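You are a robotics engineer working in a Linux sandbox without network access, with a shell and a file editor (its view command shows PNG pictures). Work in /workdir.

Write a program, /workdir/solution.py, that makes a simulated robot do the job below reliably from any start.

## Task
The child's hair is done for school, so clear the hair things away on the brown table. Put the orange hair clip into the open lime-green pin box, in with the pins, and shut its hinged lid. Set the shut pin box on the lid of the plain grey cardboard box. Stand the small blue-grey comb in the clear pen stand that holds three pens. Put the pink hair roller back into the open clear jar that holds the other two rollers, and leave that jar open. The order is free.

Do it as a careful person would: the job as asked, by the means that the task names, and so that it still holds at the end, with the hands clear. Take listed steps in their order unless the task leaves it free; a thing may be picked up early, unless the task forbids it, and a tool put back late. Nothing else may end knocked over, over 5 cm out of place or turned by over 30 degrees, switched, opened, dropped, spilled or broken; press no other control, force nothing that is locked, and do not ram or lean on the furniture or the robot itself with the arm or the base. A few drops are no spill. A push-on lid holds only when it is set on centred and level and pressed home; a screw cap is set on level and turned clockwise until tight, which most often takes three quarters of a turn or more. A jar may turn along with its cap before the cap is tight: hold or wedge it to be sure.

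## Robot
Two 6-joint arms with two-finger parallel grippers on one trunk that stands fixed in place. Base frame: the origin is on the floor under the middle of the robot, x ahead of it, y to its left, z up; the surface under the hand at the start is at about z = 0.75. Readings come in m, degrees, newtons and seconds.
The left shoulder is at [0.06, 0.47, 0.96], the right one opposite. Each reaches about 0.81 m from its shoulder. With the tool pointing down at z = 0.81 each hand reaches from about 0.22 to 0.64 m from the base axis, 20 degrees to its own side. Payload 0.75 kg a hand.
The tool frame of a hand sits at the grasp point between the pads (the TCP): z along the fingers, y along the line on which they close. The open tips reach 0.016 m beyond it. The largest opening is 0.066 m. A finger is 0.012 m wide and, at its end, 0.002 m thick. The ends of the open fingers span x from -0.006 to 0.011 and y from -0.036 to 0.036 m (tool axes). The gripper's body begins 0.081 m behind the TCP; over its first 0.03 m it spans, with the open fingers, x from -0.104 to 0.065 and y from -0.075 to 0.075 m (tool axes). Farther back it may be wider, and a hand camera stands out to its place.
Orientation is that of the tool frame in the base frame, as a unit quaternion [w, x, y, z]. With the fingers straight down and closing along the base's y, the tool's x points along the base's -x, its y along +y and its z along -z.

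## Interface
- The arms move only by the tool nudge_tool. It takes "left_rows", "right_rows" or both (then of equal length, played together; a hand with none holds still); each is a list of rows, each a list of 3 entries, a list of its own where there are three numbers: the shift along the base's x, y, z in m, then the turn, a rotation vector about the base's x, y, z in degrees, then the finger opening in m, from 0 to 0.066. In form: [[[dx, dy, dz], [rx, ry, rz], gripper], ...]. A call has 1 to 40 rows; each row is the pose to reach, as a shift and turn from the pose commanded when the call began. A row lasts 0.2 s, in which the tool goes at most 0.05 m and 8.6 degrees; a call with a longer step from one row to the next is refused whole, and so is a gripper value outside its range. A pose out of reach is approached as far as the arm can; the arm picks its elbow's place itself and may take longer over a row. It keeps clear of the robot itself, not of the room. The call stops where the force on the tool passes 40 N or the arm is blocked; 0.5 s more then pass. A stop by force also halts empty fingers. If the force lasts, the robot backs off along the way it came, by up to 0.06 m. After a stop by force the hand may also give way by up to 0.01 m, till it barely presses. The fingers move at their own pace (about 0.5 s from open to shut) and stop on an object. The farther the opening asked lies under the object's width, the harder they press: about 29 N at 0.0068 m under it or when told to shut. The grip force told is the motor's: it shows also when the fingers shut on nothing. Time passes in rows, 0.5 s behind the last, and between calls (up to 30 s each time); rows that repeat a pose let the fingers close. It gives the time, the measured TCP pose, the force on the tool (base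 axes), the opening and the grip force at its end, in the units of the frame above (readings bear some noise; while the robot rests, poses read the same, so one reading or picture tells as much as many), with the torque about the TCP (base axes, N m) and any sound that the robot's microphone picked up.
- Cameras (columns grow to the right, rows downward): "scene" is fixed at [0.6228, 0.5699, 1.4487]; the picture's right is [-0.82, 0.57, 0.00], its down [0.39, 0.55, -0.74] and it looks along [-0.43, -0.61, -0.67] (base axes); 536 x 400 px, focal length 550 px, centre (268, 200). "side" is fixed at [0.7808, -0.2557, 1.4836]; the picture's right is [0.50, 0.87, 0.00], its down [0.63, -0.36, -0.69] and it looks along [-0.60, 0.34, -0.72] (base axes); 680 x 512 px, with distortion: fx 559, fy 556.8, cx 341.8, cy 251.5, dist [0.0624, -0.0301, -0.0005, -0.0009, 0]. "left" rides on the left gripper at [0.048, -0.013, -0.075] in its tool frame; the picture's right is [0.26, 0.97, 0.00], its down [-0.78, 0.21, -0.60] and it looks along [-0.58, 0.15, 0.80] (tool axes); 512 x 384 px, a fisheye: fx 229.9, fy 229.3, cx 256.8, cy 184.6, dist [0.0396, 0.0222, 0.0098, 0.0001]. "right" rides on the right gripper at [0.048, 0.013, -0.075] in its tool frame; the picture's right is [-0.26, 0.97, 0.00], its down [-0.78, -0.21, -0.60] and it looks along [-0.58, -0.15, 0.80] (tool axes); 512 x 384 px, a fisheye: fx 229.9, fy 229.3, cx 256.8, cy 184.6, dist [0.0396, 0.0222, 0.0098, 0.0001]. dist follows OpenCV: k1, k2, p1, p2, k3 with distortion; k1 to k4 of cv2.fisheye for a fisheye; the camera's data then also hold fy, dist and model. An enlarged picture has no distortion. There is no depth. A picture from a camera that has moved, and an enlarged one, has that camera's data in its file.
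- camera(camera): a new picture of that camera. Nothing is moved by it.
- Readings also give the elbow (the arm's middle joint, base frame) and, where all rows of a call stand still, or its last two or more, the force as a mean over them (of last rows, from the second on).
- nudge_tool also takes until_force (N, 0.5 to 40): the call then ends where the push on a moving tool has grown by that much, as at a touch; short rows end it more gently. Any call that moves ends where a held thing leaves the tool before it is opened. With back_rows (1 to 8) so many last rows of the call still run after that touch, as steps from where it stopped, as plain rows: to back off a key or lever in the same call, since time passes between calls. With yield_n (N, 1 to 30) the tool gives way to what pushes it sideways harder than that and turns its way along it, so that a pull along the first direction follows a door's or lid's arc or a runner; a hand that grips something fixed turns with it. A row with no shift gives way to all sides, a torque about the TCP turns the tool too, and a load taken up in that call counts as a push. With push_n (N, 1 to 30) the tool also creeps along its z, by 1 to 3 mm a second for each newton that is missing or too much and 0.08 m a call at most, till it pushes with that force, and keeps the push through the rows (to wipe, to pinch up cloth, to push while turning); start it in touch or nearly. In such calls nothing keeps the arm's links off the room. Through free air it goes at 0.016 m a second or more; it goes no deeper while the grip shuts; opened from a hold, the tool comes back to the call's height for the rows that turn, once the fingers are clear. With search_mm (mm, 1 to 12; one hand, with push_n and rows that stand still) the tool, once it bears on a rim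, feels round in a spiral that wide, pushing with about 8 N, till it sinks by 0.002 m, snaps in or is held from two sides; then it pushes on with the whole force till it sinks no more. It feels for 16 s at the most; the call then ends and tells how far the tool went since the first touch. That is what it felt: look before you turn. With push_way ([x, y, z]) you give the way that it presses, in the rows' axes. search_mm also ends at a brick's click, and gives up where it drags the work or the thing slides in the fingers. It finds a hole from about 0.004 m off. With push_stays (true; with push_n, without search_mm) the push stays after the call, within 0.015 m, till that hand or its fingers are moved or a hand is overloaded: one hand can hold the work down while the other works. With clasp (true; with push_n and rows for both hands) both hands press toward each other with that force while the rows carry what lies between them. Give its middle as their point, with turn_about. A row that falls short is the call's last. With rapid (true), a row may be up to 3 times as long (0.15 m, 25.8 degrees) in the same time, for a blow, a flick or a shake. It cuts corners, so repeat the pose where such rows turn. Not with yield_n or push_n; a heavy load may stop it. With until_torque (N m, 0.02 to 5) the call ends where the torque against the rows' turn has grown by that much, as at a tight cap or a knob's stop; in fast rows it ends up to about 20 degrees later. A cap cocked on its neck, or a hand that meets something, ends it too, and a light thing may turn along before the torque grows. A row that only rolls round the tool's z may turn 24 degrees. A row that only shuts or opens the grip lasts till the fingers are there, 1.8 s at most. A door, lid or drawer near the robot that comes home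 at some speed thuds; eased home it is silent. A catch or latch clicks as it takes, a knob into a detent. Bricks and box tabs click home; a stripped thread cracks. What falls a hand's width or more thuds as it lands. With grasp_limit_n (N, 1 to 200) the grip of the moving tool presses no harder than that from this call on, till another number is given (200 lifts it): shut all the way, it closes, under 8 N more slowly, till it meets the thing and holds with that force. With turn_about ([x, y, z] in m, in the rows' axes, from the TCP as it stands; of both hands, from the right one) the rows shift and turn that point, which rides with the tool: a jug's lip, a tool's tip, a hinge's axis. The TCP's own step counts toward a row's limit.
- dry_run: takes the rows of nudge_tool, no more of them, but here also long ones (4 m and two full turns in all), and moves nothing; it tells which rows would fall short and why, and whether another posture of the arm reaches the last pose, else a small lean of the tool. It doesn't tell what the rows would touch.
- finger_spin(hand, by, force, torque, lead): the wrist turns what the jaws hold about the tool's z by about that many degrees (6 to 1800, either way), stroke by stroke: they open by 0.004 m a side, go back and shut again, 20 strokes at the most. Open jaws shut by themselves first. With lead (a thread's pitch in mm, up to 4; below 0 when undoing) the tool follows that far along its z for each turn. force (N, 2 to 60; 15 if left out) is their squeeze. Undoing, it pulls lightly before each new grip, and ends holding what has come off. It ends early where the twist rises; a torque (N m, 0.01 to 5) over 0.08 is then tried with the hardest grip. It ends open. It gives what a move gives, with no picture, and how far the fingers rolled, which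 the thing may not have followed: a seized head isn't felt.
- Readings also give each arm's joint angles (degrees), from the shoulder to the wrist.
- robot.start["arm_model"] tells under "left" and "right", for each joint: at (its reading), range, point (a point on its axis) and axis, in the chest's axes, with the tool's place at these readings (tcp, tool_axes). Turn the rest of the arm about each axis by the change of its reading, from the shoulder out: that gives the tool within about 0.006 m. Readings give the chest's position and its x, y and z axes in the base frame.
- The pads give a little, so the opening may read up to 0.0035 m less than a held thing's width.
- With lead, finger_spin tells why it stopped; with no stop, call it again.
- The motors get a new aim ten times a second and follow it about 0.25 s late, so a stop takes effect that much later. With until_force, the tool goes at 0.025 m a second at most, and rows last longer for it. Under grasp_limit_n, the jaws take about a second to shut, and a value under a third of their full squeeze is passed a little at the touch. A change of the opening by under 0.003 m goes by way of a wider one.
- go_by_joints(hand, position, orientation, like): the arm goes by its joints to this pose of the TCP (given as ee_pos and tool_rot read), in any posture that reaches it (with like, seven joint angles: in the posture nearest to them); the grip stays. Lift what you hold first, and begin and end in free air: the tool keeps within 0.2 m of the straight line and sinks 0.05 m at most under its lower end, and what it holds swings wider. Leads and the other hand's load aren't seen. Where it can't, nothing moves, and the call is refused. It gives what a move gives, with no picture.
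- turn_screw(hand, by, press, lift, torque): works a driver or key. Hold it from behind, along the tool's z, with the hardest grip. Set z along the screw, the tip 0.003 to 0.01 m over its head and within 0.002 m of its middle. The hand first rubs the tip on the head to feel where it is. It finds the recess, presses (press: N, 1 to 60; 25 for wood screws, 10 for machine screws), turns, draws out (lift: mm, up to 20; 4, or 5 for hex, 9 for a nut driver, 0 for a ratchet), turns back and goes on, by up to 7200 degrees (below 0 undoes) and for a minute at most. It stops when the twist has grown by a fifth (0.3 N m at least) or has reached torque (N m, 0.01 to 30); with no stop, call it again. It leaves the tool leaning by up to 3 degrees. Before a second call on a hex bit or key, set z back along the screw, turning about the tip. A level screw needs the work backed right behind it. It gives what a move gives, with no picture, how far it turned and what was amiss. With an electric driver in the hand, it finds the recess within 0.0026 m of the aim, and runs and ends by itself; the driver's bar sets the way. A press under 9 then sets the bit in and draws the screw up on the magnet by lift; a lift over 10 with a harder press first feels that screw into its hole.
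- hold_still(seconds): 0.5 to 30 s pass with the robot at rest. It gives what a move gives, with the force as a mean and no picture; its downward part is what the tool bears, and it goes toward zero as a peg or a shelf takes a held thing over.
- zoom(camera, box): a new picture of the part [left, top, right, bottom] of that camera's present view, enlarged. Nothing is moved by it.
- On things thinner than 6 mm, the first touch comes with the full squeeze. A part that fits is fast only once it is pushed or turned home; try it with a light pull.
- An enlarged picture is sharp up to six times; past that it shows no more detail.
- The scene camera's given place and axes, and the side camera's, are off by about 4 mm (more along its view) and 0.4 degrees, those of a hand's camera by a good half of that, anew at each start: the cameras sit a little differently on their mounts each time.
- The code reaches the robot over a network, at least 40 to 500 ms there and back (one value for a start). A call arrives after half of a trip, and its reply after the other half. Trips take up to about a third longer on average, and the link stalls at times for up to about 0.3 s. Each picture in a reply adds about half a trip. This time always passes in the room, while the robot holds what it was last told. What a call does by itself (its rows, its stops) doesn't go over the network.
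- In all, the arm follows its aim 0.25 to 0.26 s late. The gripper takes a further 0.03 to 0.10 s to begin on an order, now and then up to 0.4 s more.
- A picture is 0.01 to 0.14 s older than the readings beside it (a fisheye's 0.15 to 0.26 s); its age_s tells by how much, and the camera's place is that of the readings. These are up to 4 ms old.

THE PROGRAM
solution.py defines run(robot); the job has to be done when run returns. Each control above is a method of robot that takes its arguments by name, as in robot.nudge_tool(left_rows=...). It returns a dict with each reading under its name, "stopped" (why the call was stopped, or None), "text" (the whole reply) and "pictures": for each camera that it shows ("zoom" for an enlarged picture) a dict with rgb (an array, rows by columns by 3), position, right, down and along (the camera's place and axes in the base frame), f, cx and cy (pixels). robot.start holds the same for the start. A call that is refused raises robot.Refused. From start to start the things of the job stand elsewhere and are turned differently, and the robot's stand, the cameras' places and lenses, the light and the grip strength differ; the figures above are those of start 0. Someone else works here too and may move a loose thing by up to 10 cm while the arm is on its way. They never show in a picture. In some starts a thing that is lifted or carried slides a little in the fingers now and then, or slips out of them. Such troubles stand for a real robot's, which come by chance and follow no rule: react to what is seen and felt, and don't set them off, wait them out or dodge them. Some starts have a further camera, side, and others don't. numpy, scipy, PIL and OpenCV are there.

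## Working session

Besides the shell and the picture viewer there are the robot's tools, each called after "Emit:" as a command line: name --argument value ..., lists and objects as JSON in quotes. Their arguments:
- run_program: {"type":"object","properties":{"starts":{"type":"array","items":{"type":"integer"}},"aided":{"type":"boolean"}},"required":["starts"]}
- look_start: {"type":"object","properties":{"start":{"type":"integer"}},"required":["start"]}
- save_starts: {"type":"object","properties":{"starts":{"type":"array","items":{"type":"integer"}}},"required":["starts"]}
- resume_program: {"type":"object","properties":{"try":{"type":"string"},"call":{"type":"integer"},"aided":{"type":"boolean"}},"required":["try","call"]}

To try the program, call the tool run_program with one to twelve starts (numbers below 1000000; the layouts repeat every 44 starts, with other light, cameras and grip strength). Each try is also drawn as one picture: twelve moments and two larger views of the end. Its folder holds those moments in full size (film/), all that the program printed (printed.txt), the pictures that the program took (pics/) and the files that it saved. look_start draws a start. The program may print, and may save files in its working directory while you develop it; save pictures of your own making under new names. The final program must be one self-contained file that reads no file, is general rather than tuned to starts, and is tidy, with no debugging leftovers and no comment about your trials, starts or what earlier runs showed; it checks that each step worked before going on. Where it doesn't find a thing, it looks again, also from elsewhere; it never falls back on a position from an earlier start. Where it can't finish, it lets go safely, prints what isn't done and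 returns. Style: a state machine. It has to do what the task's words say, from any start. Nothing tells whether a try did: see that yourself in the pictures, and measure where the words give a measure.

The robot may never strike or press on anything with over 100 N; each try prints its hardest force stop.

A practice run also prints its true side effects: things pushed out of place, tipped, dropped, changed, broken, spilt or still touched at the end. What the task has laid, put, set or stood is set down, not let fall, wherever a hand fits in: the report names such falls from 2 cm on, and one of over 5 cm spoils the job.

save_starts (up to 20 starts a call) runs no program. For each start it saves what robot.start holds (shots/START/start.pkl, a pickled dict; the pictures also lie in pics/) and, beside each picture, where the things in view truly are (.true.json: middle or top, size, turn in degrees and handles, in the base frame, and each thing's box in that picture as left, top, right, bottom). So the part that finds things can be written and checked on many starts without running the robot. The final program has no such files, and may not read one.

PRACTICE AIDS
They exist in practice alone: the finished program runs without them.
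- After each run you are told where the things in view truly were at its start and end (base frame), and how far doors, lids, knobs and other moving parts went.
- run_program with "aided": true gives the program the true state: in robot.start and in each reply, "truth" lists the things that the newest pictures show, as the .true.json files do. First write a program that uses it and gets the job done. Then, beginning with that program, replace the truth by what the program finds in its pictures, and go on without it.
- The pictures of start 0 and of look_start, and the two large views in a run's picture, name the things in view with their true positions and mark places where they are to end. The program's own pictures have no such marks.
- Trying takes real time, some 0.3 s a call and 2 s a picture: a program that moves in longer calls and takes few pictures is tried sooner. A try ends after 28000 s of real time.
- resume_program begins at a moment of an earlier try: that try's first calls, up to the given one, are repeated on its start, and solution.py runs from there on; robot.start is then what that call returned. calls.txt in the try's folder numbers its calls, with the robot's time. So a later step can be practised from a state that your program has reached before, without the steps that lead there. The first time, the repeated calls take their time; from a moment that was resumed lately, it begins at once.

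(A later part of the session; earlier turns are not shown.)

```bash
cd /workdir; cat src/10_base.py src/20_view.py
```

```text
import copy
import itertools
from collections import Counter, namedtuple

import cv2
import numpy as np
from scipy.ndimage import binary_fill_holes, gaussian_filter1d, minimum_filter1d
from scipy.spatial import cKDTree
from scipy.spatial.transform import Rotation

TABLE = 0.75
UP = np.array([0.0, 0.0, 1.0])
DOWNWARD = np.diag([-1.0, 1.0, -1.0])
RAD = np.pi / 180


class Trouble(Exception):
    """A step did not work out; the state machine decides what to try next."""


# ---------------------------------------------------------------- geometry

def turn(axis, angle):
    """Rotation matrices about coordinate axis 0, 1 or 2, for any array of angles."""
    angle = np.asarray(angle, float)
    i, j = (axis + 1) % 3, (axis + 2) % 3
    R = np.zeros(angle.shape + (3, 3))
    R[..., axis, axis] = 1
    R[..., i, i] = R[..., j, j] = np.cos(angle)
    R[..., j, i] = np.sin(angle)
    R[..., i, j] = -R[..., j, i]
    return R


def from_rotvec(v):
    return Rotation.from_rotvec(v).as_matrix()


def to_rotvec(R):
    return Rotation.from_matrix(R).as_rotvec()


def wrap(angle):
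    return (angle + np.pi) % (2 * np.pi) - np.pi


def norm(v):
    return np.linalg.norm(v, axis=-1)


def unit(v):
    return v / (norm(v)[..., None] + 1e-12)


def blur(image, sigma):
    return cv2.GaussianBlur(image, (0, 0), sigma)


def grid(*axes):
    """Every combination of the given values, one a row."""
    return np.stack(np.meshgrid(*axes, indexing="ij"), -1).reshape(-1, len(axes)).astype(float)


class Pose:
    """A rigid transform, or an array of them."""

    def __init__(self, p=(0, 0, 0), R=np.eye(3)):
        p, R = np.asarray(p, float), np.asarray(R, float)
        shape = np.broadcast_shapes(p.shape[:-1], R.shape[:-2])
        self.p, self.R = np.broadcast_to(p, shape + (3,)), np.broadcast_to(R, shape + (3, 3))

    def __matmul__(self, other):
        return Pose(self.p + (self.R @ other.p[..., None])[..., 0], self.R @ other.R)

    def __getitem__(self, index):
        return Pose(self.p[index], self.R[index])

    def __len__(self):
        return len(self.p)

    def inv(self):
        R = self.R.swapaxes(-1, -2)
        return Pose(-(R @ self.p[..., None])[..., 0], R)

    def apply(self, points):
        return points @ self.R.swapaxes(-1, -2) + self.p[..., None, :]

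    def shifted(self, by):
        return Pose(self.p + by, self.R)

    def nudged(self, step):
        """Shifted by step[:3] and turned about its own origin by the rotation vector step[3:]."""
        return Pose(self.p + step[..., :3], from_rotvec(step[..., 3:]) @ self.R)

    def step_to(self, other):
        return np.concatenate([other.p - self.p, to_rotvec(other.R @ self.R.swapaxes(-1, -2))], -1)

    @property
    def yaw(self):
        return np.arctan2(self.R[..., 1, 0], self.R[..., 0, 0])


def standing(x, y, yaw=0.0, z=TABLE):
    return Pose(np.stack(np.broadcast_arrays(x, y, z), -1), turn(2, yaw))


def upright(pose):
    return abs(pose.R[2, 2]) > 0.7


def kalman(x, P, H, innovation, noise):
    gain = P @ H.T @ np.linalg.inv(H @ P @ H.T + noise)
    P = P - gain @ H @ P
    return x + gain @ innovation, (P + P.T) / 2


# ---------------------------------------------------------------- pictures

class View:
    """A picture with its lens and its camera's pose."""

    def __init__(self, picture):
        self.rgb = picture["rgb"]
        u, _, vt = np.linalg.svd(np.array([picture[k] for k in ("right", "down", "along")], float).T)
        self.pose = Pose(picture["position"], u @ vt)
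        self.f = np.array([picture["f"], picture.get("fy", picture["f"])], float)
        self.c = np.array([picture["cx"], picture["cy"]], float) - 0.5
        self.lens = picture.get("model")
        self.k = np.array(picture.get("dist", ()), float)
        self.hidden = np.zeros(self.rgb.shape[:2], np.uint8)
        self.wood = None
        self.cues = {}

    def at(self, pose):
        view = copy.copy(self)
        view.pose = pose
        return view

    def pixels(self, X):
        """Pixels of points given in the camera's frame."""
        if self.lens == "fisheye":
            r = np.hypot(X[..., 0], X[..., 1]) + 1e-12
            t = np.minimum(np.arctan2(r, X[..., 2]), 1.6)
            u = X[..., :2] * (t * np.polyval(np.r_[self.k[::-1], 1], t * t) / r)[..., None]
        else:
            u = X[..., :2] / np.maximum(X[..., 2:], 1e-4)
            if self.lens:
                k1, k2, p1, p2, k3 = self.k
                x, y = np.clip(u[..., 0], -1.2, 1.2), np.clip(u[..., 1], -1.2, 1.2)
                r2 = x * x + y * y
                g = 1 + r2 * (k1 + r2 * (k2 + r2 * k3))
                u = np.stack([x * g + 2 * p1 * x * y + p2 * (r2 + 2 * x * x),
                              y * g + p1 * (r2 + 2 * y * y) + 2 * p2 * x * y], -1)
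        return u * self.f + self.c

    def project(self, points):
        return self.pixels((points - self.pose.p) @ self.pose.R)

    def sample(self, image, points):
        """The image's values where a 2-d array of world points is seen, zero outside it."""
        px = np.clip(self.project(points), -1e4, 1e4).astype(np.float32)
        return cv2.remap(image, px[..., 0], px[..., 1], cv2.INTER_LINEAR)

    def hide(self, points):
        """Marks the outline of these points as covered."""
        px = self.project(points[(points - self.pose.p) @ self.pose.R[:, 2] > 0.002])
        if len(px) > 2:
            cv2.fillConvexPoly(self.hidden, cv2.convexHull(np.int32(np.clip(px, -3000, 3000))), 1)
        self.cues.pop(View.shown, None)

    def find_wood(self):
        """The table's typical colour in this picture, against which all colours are judged."""
        spots = grid(np.arange(0.25, 0.7, 0.006), np.arange(-0.3, 0.4, 0.006), [TABLE]).reshape(75, -1, 3)
        colours = self.sample(blur(self.rgb, 1) * (1 - self.hidden[..., None]), spots).reshape(-1, 3)
        colours = np.float32(colours[colours.min(1) > 25])
        self.wood = np.float32([125, 97, 82])
        if len(colours) > 50:
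            by_redness = colours[np.argsort(colours[:, 0] / colours[:, 1])]
            self.wood = np.median(by_redness[int(0.55 * len(colours)):int(0.85 * len(colours))], 0)

    def relative(self, smooth=0.6):
        """Red, green and blue, each relative to the table's."""
        if self.wood is None:
            self.find_wood()
        return (blur(self.rgb.astype(np.float32), smooth) + 1) / self.wood

    def tones(self, smooth=0.6):
        """Log brightness, red over green and green over blue."""
        L = np.log(self.relative(smooth))
        return L.mean(-1), L[..., 0] - L[..., 1], L[..., 1] - L[..., 2]

    def shown(self):
        return 1 - cv2.dilate(self.hidden, np.ones((3, 3), np.uint8))

    def cue(self, function):
        """A function of the whole picture, worked out once."""
        if function not in self.cues:
            self.cues[function] = np.float32(function(self))
        return self.cues[function]

    def bare(self):
        """Pixels that look like the bare table."""
        light, rg, gb = self.tones()
        return (light > -0.55) & (light < 0.45) & (rg > -0.16) & (rg < 0.22) & (np.abs(gb) < 0.15) & (self.hidden == 0)


class TableMap:
    """A top view of the table's wood grain; matching a picture to it tells where its camera truly is."""

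    ORIGIN = np.array([0.1, -0.55])
    SHAPE = (850, 1200)
    CELL = 0.001

    def __init__(self):
        self.total = np.zeros(self.SHAPE, np.float32)
        self.weight = np.zeros(self.SHAPE, np.float32)
        self.grain = np.zeros(self.SHAPE, np.float32)
        self.top = np.zeros(self.SHAPE, np.uint8)
        self.random = np.random.default_rng(0)

    def _window(self, view):
        height = view.pose.p[2] - TABLE
        middle = view.pose.p[:2] + view.pose.R[:2, 2] * height
        reach = min(0.1 + 1.2 * height, 0.3 + 0.15 * height)
        low, high = (np.clip((middle + s * reach - self.ORIGIN) / self.CELL, lo, np.array(self.SHAPE) - 60 + lo)
                     .astype(int) // 2 * 2 for s, lo in ((-1, 0), (1, 60)))
        return slice(low[0], high[0]), slice(low[1], high[1])

    @staticmethod
    def _texture(view):
        bare = cv2.erode(view.bare().astype(np.uint8), np.ones((3, 3), np.uint8), borderValue=0)
        grey = np.log(view.rgb.astype(np.float32) @ np.float32([0.4, 0.45, 0.15]) + 5)
        return np.dstack([grey, bare.astype(np.float32)])

    def _cells(self, window):
        xs, ys = (self.ORIGIN[i] + self.CELL * np.arange(window[i].start, window[i].stop) for i in (0, 1))
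        return grid(xs, ys, [TABLE]).reshape(len(xs), len(ys), 3)

    def _flatten(self, view, texture, window):
        """The picture's grain on the map's cells: band-passed, of even contrast, with its weight."""
        points = self._cells(window)
        grey, bare = view.sample(texture, points).transpose(2, 0, 1)
        footprint = ((points - view.pose.p) ** 2).sum(-1) / (view.pose.p[2] - TABLE) / view.f[0]
        mask = ((bare > 0.99) & (footprint < 0.004)).astype(np.float32)
        wide = blur(mask, 5)
        grain = blur(grey * mask, 1) / (blur(mask, 1) + 1e-4) - blur(grey * mask, 5) / (wide + 1e-4)
        mask *= wide > 0.5
        contrast = np.sqrt(blur(grain * grain * mask, 7.5) / (blur(mask, 7.5) + 1e-4) + 0.008 ** 2)
        weight = (mask / (1 + (footprint / 0.0018) ** 2)).astype(np.float32)
        return (np.clip(grain / contrast, -3, 3) * mask).astype(np.float32), weight, points

    def add(self, view):
        grain, weight, points = self._flatten(view, self._texture(view), tuple(slice(0, n) for n in self.SHAPE))
        brown = view.sample(np.float32(view.bare() & (view.tones(1.5)[1] > -0.07)), points) > 0.9
        brown = cv2.morphologyEx(np.uint8(brown & (weight > 0)), cv2.MORPH_OPEN, np.ones((13, 13), np.uint8))
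        _, labels, stats, _ = cv2.connectedComponentsWithStats(brown)
        if len(stats) < 2:
            return
        large = np.isin(labels, 1 + np.flatnonzero(stats[1:, 4] > 0.25 * stats[1:, 4].max()))
        top = cv2.fillConvexPoly(np.zeros(self.SHAPE, np.uint8), cv2.convexHull(cv2.findNonZero(np.uint8(large))), 1)
        cv2.fillConvexPoly(self.top, cv2.convexHull(cv2.findNonZero(self.top | top)), 1)
        weight *= cv2.erode(top, np.ones((7, 7), np.uint8))
        self.total += grain * weight
        self.weight += weight
        self.grain = self.total / (self.weight + 0.1)

    def covers(self, spots, margin):
        """Which spots lie on the table's top, that far from its edge."""
        inside = cv2.distanceTransform(self.top, cv2.DIST_L2, 3) * self.CELL
        i, j = np.clip((spots - self.ORIGIN) / self.CELL, 0, np.array(self.SHAPE) - 1).astype(int).T
        return inside[i, j] > margin

    def _search(self, view, texture, spread):
        """The likeliest camera pose, from the match scores of many small patches."""
        window = self._window(view)
        grain, weight, points = (a[::2, ::2] for a in self._flatten(view, texture, window))
        half, far = 10, 28
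        padded = np.pad(self.grain[::2, ::2], far + half)
        scores, centres = [], []
        for i in range(half, grain.shape[0] - half, half + 2):
            for j in range(half, grain.shape[1] - half, half + 2):
                patch = np.s_[i - half:i + half + 1, j - half:j + half + 1]
                if (weight[patch] > 0).mean() < 0.5:
                    continue
                a, b, size = window[0].start // 2 + i, window[1].start // 2 + j, 2 * (far + half) + 1
                score = cv2.matchTemplate(padded[a:a + size, b:b + size], grain[patch] * weight[patch], cv2.TM_CCORR)
                score[[0, -1]] = score[:, [0, -1]] = 0
                scores.append(cv2.resize(score, None, fx=2, fy=2, interpolation=cv2.INTER_CUBIC))
                centres.append(points[i, j])
        if len(scores) < 8:
            return view.pose
        scores, centres = np.array(scores), np.float32(centres)
        rays = np.float32(centres - view.pose.p).T

        def rate(steps):
            d = np.float32(from_rotvec(steps[:, 3:])) @ rays
            eye = np.float32(view.pose.p + steps[:, :3])
            run = (TABLE - eye[:, 2:]) / np.minimum(d[:, 2], -1e-3)
            u, v = (np.clip((eye[:, k:k + 1] + d[:, k] * run - centres[:, k]) / self.CELL + 2 * far + 1,
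                            0, 4 * far + 1).astype(np.int32) for k in (0, 1))
            return scores[np.arange(len(scores)), u, v].sum(1)

        tries = 6 if np.trace(spread[3:, 3:]) > (1.5 * RAD) ** 2 else 1
        steps = self.random.multivariate_normal(np.zeros(6), spread, (tries, 5000))
        rating, steps = np.concatenate([rate(s) for s in steps]), steps.reshape(-1, 6)
        height = view.pose.p[2] - TABLE
        for keep, kids, scale in ((50 * tries, 20, 1), (25 * tries, 30, 0.7), (10 * tries, 50, 0.4), (10, 100, 0.2)):
            steps = steps[np.argsort(-rating)[:keep]]
            noise = self.random.normal(size=(keep, kids, 6)) * [0.002, 0.002, 0.003, 0.012, 0.012, 0.012] * scale
            noise[..., :2] += noise[..., [4, 3]] * [0.9 * height, -0.9 * height]
            noise[:, 0] = 0
            steps = steps[:, None] + noise
            rating = rate(steps.reshape(-1, 6)).reshape(keep, kids)
            steps, rating = steps[np.arange(keep), rating.argmax(1)], rating.max(1)
        return view.pose.nudged(steps[rating.argmax()])

    def _equations(self, grain, known, weight, points, eyes):
        """The normal equations for the moves of the cameras at these places that make two top views agree."""
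        agree = blur(grain * known, 8) / np.sqrt(blur(grain * grain, 8) * blur(known * known, 8) + 1e-3)
        w = weight * cv2.erode(np.uint8(weight > 0), np.ones((3, 3), np.uint8)) * np.clip(agree, 0, 1) ** 2
        use = w > 0.01
        use[1::2] = False

        def slopes(image):
            (gx, gy), columns = (g[use] / self.CELL for g in np.gradient(image)), []
            for sign, d in zip((1, -1), points[use] - np.array(eyes)[:, None]):
                g = sign * np.stack([gx, gy, -(gx * d[:, 0] + gy * d[:, 1]) / d[:, 2]], -1)
                columns += [g, np.cross(d, g)]
            return np.hstack(columns)

        A, B, w = slopes(known), slopes(grain), w[use][:, None] / 4 * (use.sum() >= 1000)
        H = (A * w).T @ B
        return (H + H.T) / 2, ((A + B) / 2 * w).T @ (grain - known)[use]

    def _align(self, view, texture):
        """Dense alignment; gives the pose, its covariance and how well the grain agrees."""
        window = self._window(view)
        known, trust = self.grain[window], self.weight[window] / (self.weight[window] + 0.3)
        for _ in range(6):
            grain, weight, points = self._flatten(view, texture, window)
            H, pull = self._equations(grain, known, weight * trust, points, [view.pose.p])
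            if np.linalg.eigvalsh(H)[0] <= 0:
                return view.pose, None, 0.0
            step = np.linalg.solve(H, pull)
            view = view.at(view.pose.nudged(step))
            if norm(step[:3]) < 2e-4 and norm(step[3:]) < 1e-3:
                break
        w = weight * (trust > 0.2)
        match = (grain * known * w).sum() / np.sqrt((grain * grain * w).sum() * (known * known * w).sum() + 1e-9)
        return view.pose, np.linalg.inv(H), match

    def adjust(self, views, expected, spread):
        """Moves all the cameras, from poses expected with this joint covariance, until their pictures agree."""
        x, y, width, height = cv2.boundingRect(self.top)
        window, textures = np.s_[y:y + height, x:x + width], [self._texture(view) for view in views]
        top, points = cv2.erode(self.top, np.ones((7, 7), np.uint8))[window], self._cells(window)
        for _ in range(8):
            layers = [self._flatten(view, texture, window)[:2] for view, texture in zip(views, textures)]
            H = np.linalg.inv(spread)
            pull = H @ np.concatenate([view.pose.step_to(pose) for view, pose in zip(views, expected)])
            for (i, (grain, weight)), (j, (known, trust)) in itertools.combinations(enumerate(layers), 2):
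                both = np.r_[6 * i:6 * i + 6, 6 * j:6 * j + 6]
                part, tug = self._equations(grain, known, top * weight * trust / (weight + trust + 1e-6), points,
                                            [views[i].pose.p, views[j].pose.p])
                H[np.ix_(both, both)] += part
                pull[both] += tug
            steps = np.linalg.solve(H, pull).reshape(-1, 6)
            for view, step in zip(views, steps):
                view.pose = view.pose.nudged(step)
            if np.abs(steps[:, :3]).max() < 0.0005:
                break

    def locate(self, view, spread):
        """The camera's true pose and its covariance, or None where the grain doesn't match."""
        texture = self._texture(view)
        best = (None, None, 0.45)
        for widen in (1.5, 2.5, 4):
            floor = np.diag([0.001 ** 2] * 3 + [(0.3 * RAD) ** 2] * 3)
            found = self._align(view.at(self._search(view, texture, widen * (spread + floor))), texture)
            if found[2] > best[2]:
                best = found
            if best[2] > 0.6:
                break
        return None if best[0] is None else best[:2]
```

```bash
cd /workdir; cat src/30_arm.py
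```

```text
# ---------------------------------------------------------------- arms

# A hand's frame has the tool's axes and its origin midway between the fingertips.
TIPS = Pose([0.003, 0, 0.016])
FULLY_OPEN, FIRST_TOUCH, SQUEEZE = 0.066, 2, 20
# An upward force that is more than the joints' friction reads while the hand sinks.
BEARING = 9

# A finger by distance from its tip: half its width, and its inner and outer face beyond half the opening.
FINGER = np.array([[0.0, 0.0052, 0.0, 0.0023], [0.01, 0.0083, 0.0007, 0.007], [0.03, 0.0145, 0.002, 0.0165],
                   [0.05, 0.0205, 0.003, 0.025], [0.062, 0.026, 0.003, 0.027], [0.1, 0.026, 0.003, 0.027]])
TIP_OUTLINE = np.array([[0.0109, 0.0166, -0.03], [0.0052, 0.0023, 0], [0.0052, 0, 0], [-0.0045, 0, 0],
                        [-0.0147, 0.0027, -0.03]])


# In an arm with a straighter elbow than this, friction alone reads as a large force while shoulder and elbow turn
# against each other.
STRETCHED = 48 * RAD


def bent(q, least):
    """Joint positions drawn in towards the shoulder until the elbow is bent by at least so much."""
    return q + np.maximum(least - q[..., 2:3], 0) * [0, -0.43, 1, 0, -0.57, 0]


def unstretched(path):
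    """The path, continued until the arm is no longer stretched: up by the shoulder, then down by the elbow."""
    last, lack = path[-1], STRETCHED - path[-1, 2]
    if lack <= 0:
        return path
    lifted = last + [0, -0.43 * lack - 0.01, -0.005, 0, 0.43 * lack, 0]
    return np.vstack([path, np.linspace(last, lifted, 5)[1:], np.linspace(lifted, bent(last, STRETCHED), 6)[1:]])


def strain(q):
    """The cost of a stretched arm."""
    return 3 * np.clip((STRETCHED + 8 * RAD - q[..., 2]) / (20 * RAD), 0, None) ** 2


class Arm:
    """One arm: its kinematics, what its joints' friction does, and how far its readings are off."""

    def __init__(self, robot, name):
        self.robot, self.name = robot, name
        model = robot.start["arm_model"][name]
        point = np.array(model["point"])
        self.shoulder = point[1] + robot.start["chest position"]
        upper = point[3] - point[1]
        self.lengths = norm(upper), norm(point[5] - point[3]), norm(np.array(model["tcp"]) - point[5])
        self.crook = np.arctan2(norm(upper[:2]), upper[2]) - model["at"][1] * RAD
        low, high = np.array(model["range"])[[0, 1, 3, 4, 5, 6]].T
        self.low = np.maximum(low + 4, [-180, -180, 29, -180, 12, -180]) * RAD
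        self.high = (high - [4, 2.5, 25, 4, 4, 4]) * RAD
        self.clicked = False
        self.read(robot.start)
        self.asked = min(self.opening, FULLY_OPEN)
        self.mount = (self.reading @ TIPS).inv() @ View(robot.start["pictures"][name]).pose

        # Friction: a joint's aim leads it the way it last moved, and must cross a dead band to turn it round.
        self.band = np.array([0.13, 1.3, 0.38, 0.13, 0.2, 0.15]) * RAD
        self._assume_rest(np.array([0, 0.6, 0, 0, 0, 0]))

        # Joint offsets (6), the map's frame against the base (6), the camera's mount (6), sag (2).
        self.errors = np.zeros(20)
        self.error_cov = np.diag(np.r_[[3 * RAD] * 6, [0.006] * 3, [0.4 * RAD] * 3,
                                       [0.0025] * 3, [0.25 * RAD] * 3, [1.5 * RAD] * 2] ** 2)
        tcp = self._slopes(lambda e: self.true_pose(self.q, e))[:3] * (np.arange(20) < 6)
        self.errors, self.error_cov = kalman(self.errors, self.error_cov, tcp, np.zeros(3), 0.006 ** 2 * np.eye(3))

    def read(self, reply):
        w, x, y, z = reply[self.name + "_tool_rot"]
        self.reading = Pose(reply[self.name + "_ee_pos"], Rotation.from_quat([x, y, z, w]).as_matrix())
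        self.q = self.inverse(self.reading)
        self.opening, self.push = reply[self.name + "_opening"], reply[self.name + "_wrist_force"][2]
        self.clicked = self.clicked or "click" in str(reply.get("heard"))

    # Kinematics of the TCP, in the robot's own frame.

    def _links(self, q):
        swing = turn(2, q[..., 0])
        upper, fore = swing @ turn(1, q[..., 1] + self.crook), swing @ turn(1, q[..., 1] + q[..., 2])
        return upper, fore, fore @ turn(2, q[..., 3]) @ turn(1, q[..., 4]) @ turn(2, q[..., 5])

    def forward(self, q):
        links = self._links(q)
        return Pose(self.shoulder + sum(n * M[..., 2] for n, M in zip(self.lengths, links)), links[2])

    def skeleton(self, q):
        """Shoulder, elbow, wrist and TCP."""
        steps = [n * M[..., 2] for n, M in zip(self.lengths, self._links(q))]
        return self.shoulder + np.cumsum(np.stack([0 * steps[0]] + steps, -2), -2)

    def inverse(self, pose):
        a, b, c = self.lengths
        wrist = pose.p - c * pose.R[..., 2] - self.shoulder
        bend = np.arccos(np.clip((norm(wrist) ** 2 - a * a - b * b) / (2 * a * b), -1, 1))
        lean = np.arctan2(norm(wrist[..., :2]), wrist[..., 2]) - np.arctan2(b * np.sin(bend), a + b * np.cos(bend))
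        swing = np.arctan2(wrist[..., 1], wrist[..., 0])
        W = (turn(2, swing) @ turn(1, lean + bend)).swapaxes(-1, -2) @ pose.R
        return np.stack([swing, lean - self.crook, bend + self.crook, np.arctan2(W[..., 1, 2], W[..., 0, 2]),
                         np.arccos(np.clip(W[..., 2, 2], -1, 1)), np.arctan2(W[..., 2, 1], -W[..., 2, 0])], -1)

    def slack(self, q):
        """How far the joints are from their limits, a straight elbow and a straight wrist; below 0 is out."""
        return np.minimum(q - self.low, self.high - q).min(-1)

    # The hand's true pose, in the map's frame.

    def _load(self, q):
        """Gravity's pull on each joint, about 1 in a middling posture."""
        upper, fore = np.sin(q[..., 1] + self.crook), np.sin(q[..., 1] + q[..., 2])
        return np.stack(np.broadcast_arrays(0, upper + 0.6 * fore, fore, 0, 0, 0), -1)

    def _offsets(self, q, errors):
        return errors[:6] + (self._load(q) - 1) * np.r_[0, errors[18:], 0, 0, 0]

    @staticmethod
    def _map_frame(errors):
        middle = Pose([0.45, 0, TABLE])
        return middle.nudged(errors[6:12]) @ middle.inv()

    def true_pose(self, q, errors=None):
        errors = self.errors if errors is None else errors
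        return self._map_frame(errors) @ self.forward(q + self._offsets(q, errors)) @ TIPS

    def joints_for(self, pose):
        q = self.inverse(self._map_frame(self.errors).inv() @ pose @ TIPS.inv())
        return q - self._offsets(q, self.errors)

    def raised(self, q, rise, slant=0):
        """Joint positions on the hand's way up, at first on a slant, as nearly as the joints allow."""
        heights = np.linspace(0, rise, 2 + int(rise / 0.014))[:, None]
        path = self.joints_for(self.true_pose(q).shifted(heights * UP + np.minimum(heights, 0.05) * slant))
        path = bent(np.where(np.abs(path - q).max(0) < 1.2, path, q), min(q[2] - 0.5 * RAD, STRETCHED))
        return np.clip(path, np.minimum(self.low, q), np.maximum(self.high, q))

    @property
    def pose(self):
        return self.true_pose(self.q)

    def lens_pose(self, errors=None):
        """The camera's pose in the hand's frame."""
        return self.mount.nudged((self.errors if errors is None else errors)[12:18])

    def _camera(self, errors):
        return self.true_pose(self.q, errors) @ self.lens_pose(errors)

    def _slopes(self, pose_of):
        here = pose_of(self.errors)
        return np.array([here.step_to(pose_of(self.errors + e)) for e in 1e-5 * np.eye(20)]).T / 1e-5

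    def hide_in(self, view):
        """Marks what this arm covers in a fixed camera's picture."""
        joints, cube = self.skeleton(self.q), grid(*[[-1, 1]] * 3)
        for a, b in zip(joints[:2], joints[1:]):
            view.hide(np.vstack([a + 0.05 * cube, b + 0.05 * cube]))
        view.hide(self.pose.apply(np.vstack([cube * [0.085, 0.075, 0.05] + [-0.03, 0, -0.15],
                                             cube * [0.015, 0.045, 0.005], cube * 0.04 + [0, 0, -0.22]])))

    def hide_fingers(self, view):
        """Marks what the fingers and their rail cover in this hand's own picture."""
        own = view.at(self.lens_pose())
        back, half, inner, outer = np.array([np.interp(np.arange(0, 0.1, 0.005), FINGER[:, 0], c) for c in FINGER.T])
        for side in (-1, 1):
            own.hide(np.vstack([np.stack([s * (x + 0.0004), side * (self.opening / 2 + y), 0.0004 - back], -1)
                                for s in (-1, 1) for x, y in ((half, inner), (0.003 + 0.55 * half, outer))]))
        rows, columns = np.indices(view.hidden.shape)
        view.hidden[(rows > 0.8 * len(rows)) | (np.hypot(columns - view.c[0], rows - view.c[1]) > 1.1 * view.f[0])] = 1

    def find_fingertips(self, views):
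        """Learns how the camera sits on its mount from the outline of the fully open fingers."""
        red, _, blue = np.mean([v.rgb for v in views], 0, dtype=np.float32).transpose(2, 0, 1)
        backdrop = blur(np.minimum(red + 1.5 * np.abs(red - blue), 190), 0.7)
        own, shift = views[0].at(self.lens_pose()), np.zeros(3)
        for span, count in ((0.007, 19), (0.001, 7), (0.0003, 7)):
            shifts = shift + grid(*[np.linspace(-span, span, count)] * 3)
            contrast = 0
            for side, (start, points) in itertools.product((1, -1), ((0, 16), (2, 6), (3, 16))):
                ends = (TIP_OUTLINE[start:start + 2] + [0, FULLY_OPEN / 2, 0]) * [1, side, 1]
                px = np.float32(own.project(np.linspace(*ends, points + 2)[1:-1] - shifts[:, None]))
                out = np.float32(side * unit(px[:, -1:] - px[:, :1])[..., ::-1] * [-1, 1])
                outside, inside = (cv2.remap(backdrop, px + s * out, None, cv2.INTER_LINEAR) for s in (1, -1))
                contrast = contrast + (outside - inside).sum(1)
            shift = shifts[contrast.argmax()]
        H = self._slopes(lambda e: self.lens_pose(e).inv())[:3]
        self.errors, self.error_cov = kalman(self.errors, self.error_cov, H, -shift @ own.pose.R,
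                                             0.0004 ** 2 * np.eye(3))

    def locate(self, view, table):
        """Finds the true pose of this hand's picture on the map and learns the arm's errors from it."""
        self.reading = view.pose @ (TIPS @ self.mount).inv()
        self.q = self.inverse(self.reading)
        self.hide_fingers(view)
        H, before = self._slopes(self._camera), self.errors
        found = table.locate(view.at(self._camera(before)), H @ self.error_cov @ H.T)
        if found:
            noise = found[1] + np.diag([0.0002 ** 2] * 3 + [(0.06 * RAD) ** 2] * 3)
            for _ in range(2):
                H = self._slopes(self._camera)
                miss = self._camera(self.errors).step_to(found[0]) + H @ (self.errors - before)
                self.errors, cov = kalman(before, self.error_cov, H, miss, noise)
            self.error_cov = cov
        view.pose = self._camera(self.errors)
        return found is not None

    # Moving.

    def _without_droop(self, q):
        return q - self._load(q) * np.array([0, 1.2, 0.4, 0, 0, 0]) * RAD

    def _assume_rest(self, way):
        self.way, self.lead = way, way * self.band
        self.aim = self.forward(self._without_droop(self.q) + self.lead)

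    def _send(self, aims, **options):
        """Plays the joints' aims as rows, in as many calls as that takes; gives why it stopped, if it did."""
        poses = self.forward(np.array(aims))
        index = 0
        while index < len(poses):
            rows, last = [], np.zeros(6)
            while index < len(poses) and len(rows) < 36 and norm(last[3:]) < 110 * RAD:
                step = self.aim.step_to(poses[index])
                parts = int(max(norm(step[:3] - last[:3]) / 0.048, norm(step[3:] - last[3:]) / (8.2 * RAD))) + 1
                rows += list(np.linspace(last, step, parts + 1)[1:])
                last, index = step, index + 1
            rows = [[r[:3].tolist(), (r[3:] / RAD).tolist(), self.asked] for r in rows]
            reply = self.robot.nudge_tool(**{self.name + "_rows": rows}, **options)
            self.read(reply)
            self.aim = poses[index - 1]
            if reply["stopped"]:
                return reply["stopped"]
        return None

    def follow(self, path, touching=False, retries=4):
        """Runs through joint positions, with the aims leading by as much as friction holds the joints back."""
        start = self.q
        way, last, aims = self.way, start, []
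        for q in path:
            moves = np.abs(q - last) > 0.05 * RAD
            way, last = np.where(moves, np.sign(q - last), way), np.where(moves, q, last)
            aims.append(self._without_droop(q) + self.lead + (way - self.way) * self.band)
        stopped = self._send(aims)
        travel = np.abs(self.q - start)
        self.error_cov[range(6), range(6)] += (0.12 * RAD) ** 2 * np.minimum(travel / (15 * RAD), 3)
        self.error_cov[range(6, 9), range(6, 9)] += 0.0004 ** 2 * min(travel.max() / (15 * RAD), 3)
        if stopped:
            self._assume_rest(np.zeros(6))
            if "force" in stopped and self.q[2] < STRETCHED + 4 * RAD and retries and not touching:
                return self.follow(path[norm(path - self.q).argmin():], retries=retries - 1)
            raise Trouble(f"the {self.name} arm stopped: {stopped}")
        self.way, self.lead = way, aims[-1] - self._without_droop(path[-1] if touching else self.q)

    def line_to(self, goal, speed=0.012):
        """The joint positions along a straight line; speed is in metres a row."""
        step = self.pose.step_to(goal)
        count = int(max(norm(step[:3]) / speed, norm(step[3:]) / (5 * RAD))) + 1
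        return self.joints_for(self.pose.nudged(np.linspace(0, 1, count + 1)[1:, None] * step))

    def move(self, goal, speed=0.012, within=None, touching=False):
        """Goes straight to the goal; with within, corrects until it is that near, height counting half."""
        path = self.line_to(goal, speed)
        if self.slack(path).min() < min(-2 * RAD, self.slack(self.q) - RAD):
            raise Trouble(f"the {self.name} arm can't reach along that line")
        self.follow(path, touching)
        for _ in range(4 if within else 0):
            if norm((goal.p - self.pose.p) * [1, 1, 0.5]) < within:
                break
            self.follow(self.line_to(goal, 0.002))

    def grip(self, opening, force=SQUEEZE):
        """Sets the fingers and waits for them; gives the opening that they reach."""
        self.asked = float(np.clip(opening, 0, FULLY_OPEN))
        rows = [[[0, 0, 0], [0, 0, 0], self.asked]] * 3
        for _ in range(2):
            reply = self.robot.nudge_tool(**{self.name + "_rows": rows}, grasp_limit_n=force)
            self.read(reply)
            if not reply["stopped"]:
                break
            self._assume_rest(np.zeros(6))
        return self.opening

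    def open(self):
        if self.asked < FULLY_OPEN:
            self.grip(FULLY_OPEN)

    def ease(self):
        """Stops pressing, without leaving what the hand bears on."""
        self.move(self.pose, touching=True)

    def touch_down(self, start, farthest):
        """Sinks from the start in short moves until the hand or its load bears on something; tells whether it does."""
        bearing = max(self.push + 2.5, BEARING)
        for depth in np.arange(0.0025, farthest, 0.0025):
            self.move(start.shifted(-depth * UP), touching=True)
            if self.push > bearing:
                return True
        return False
```

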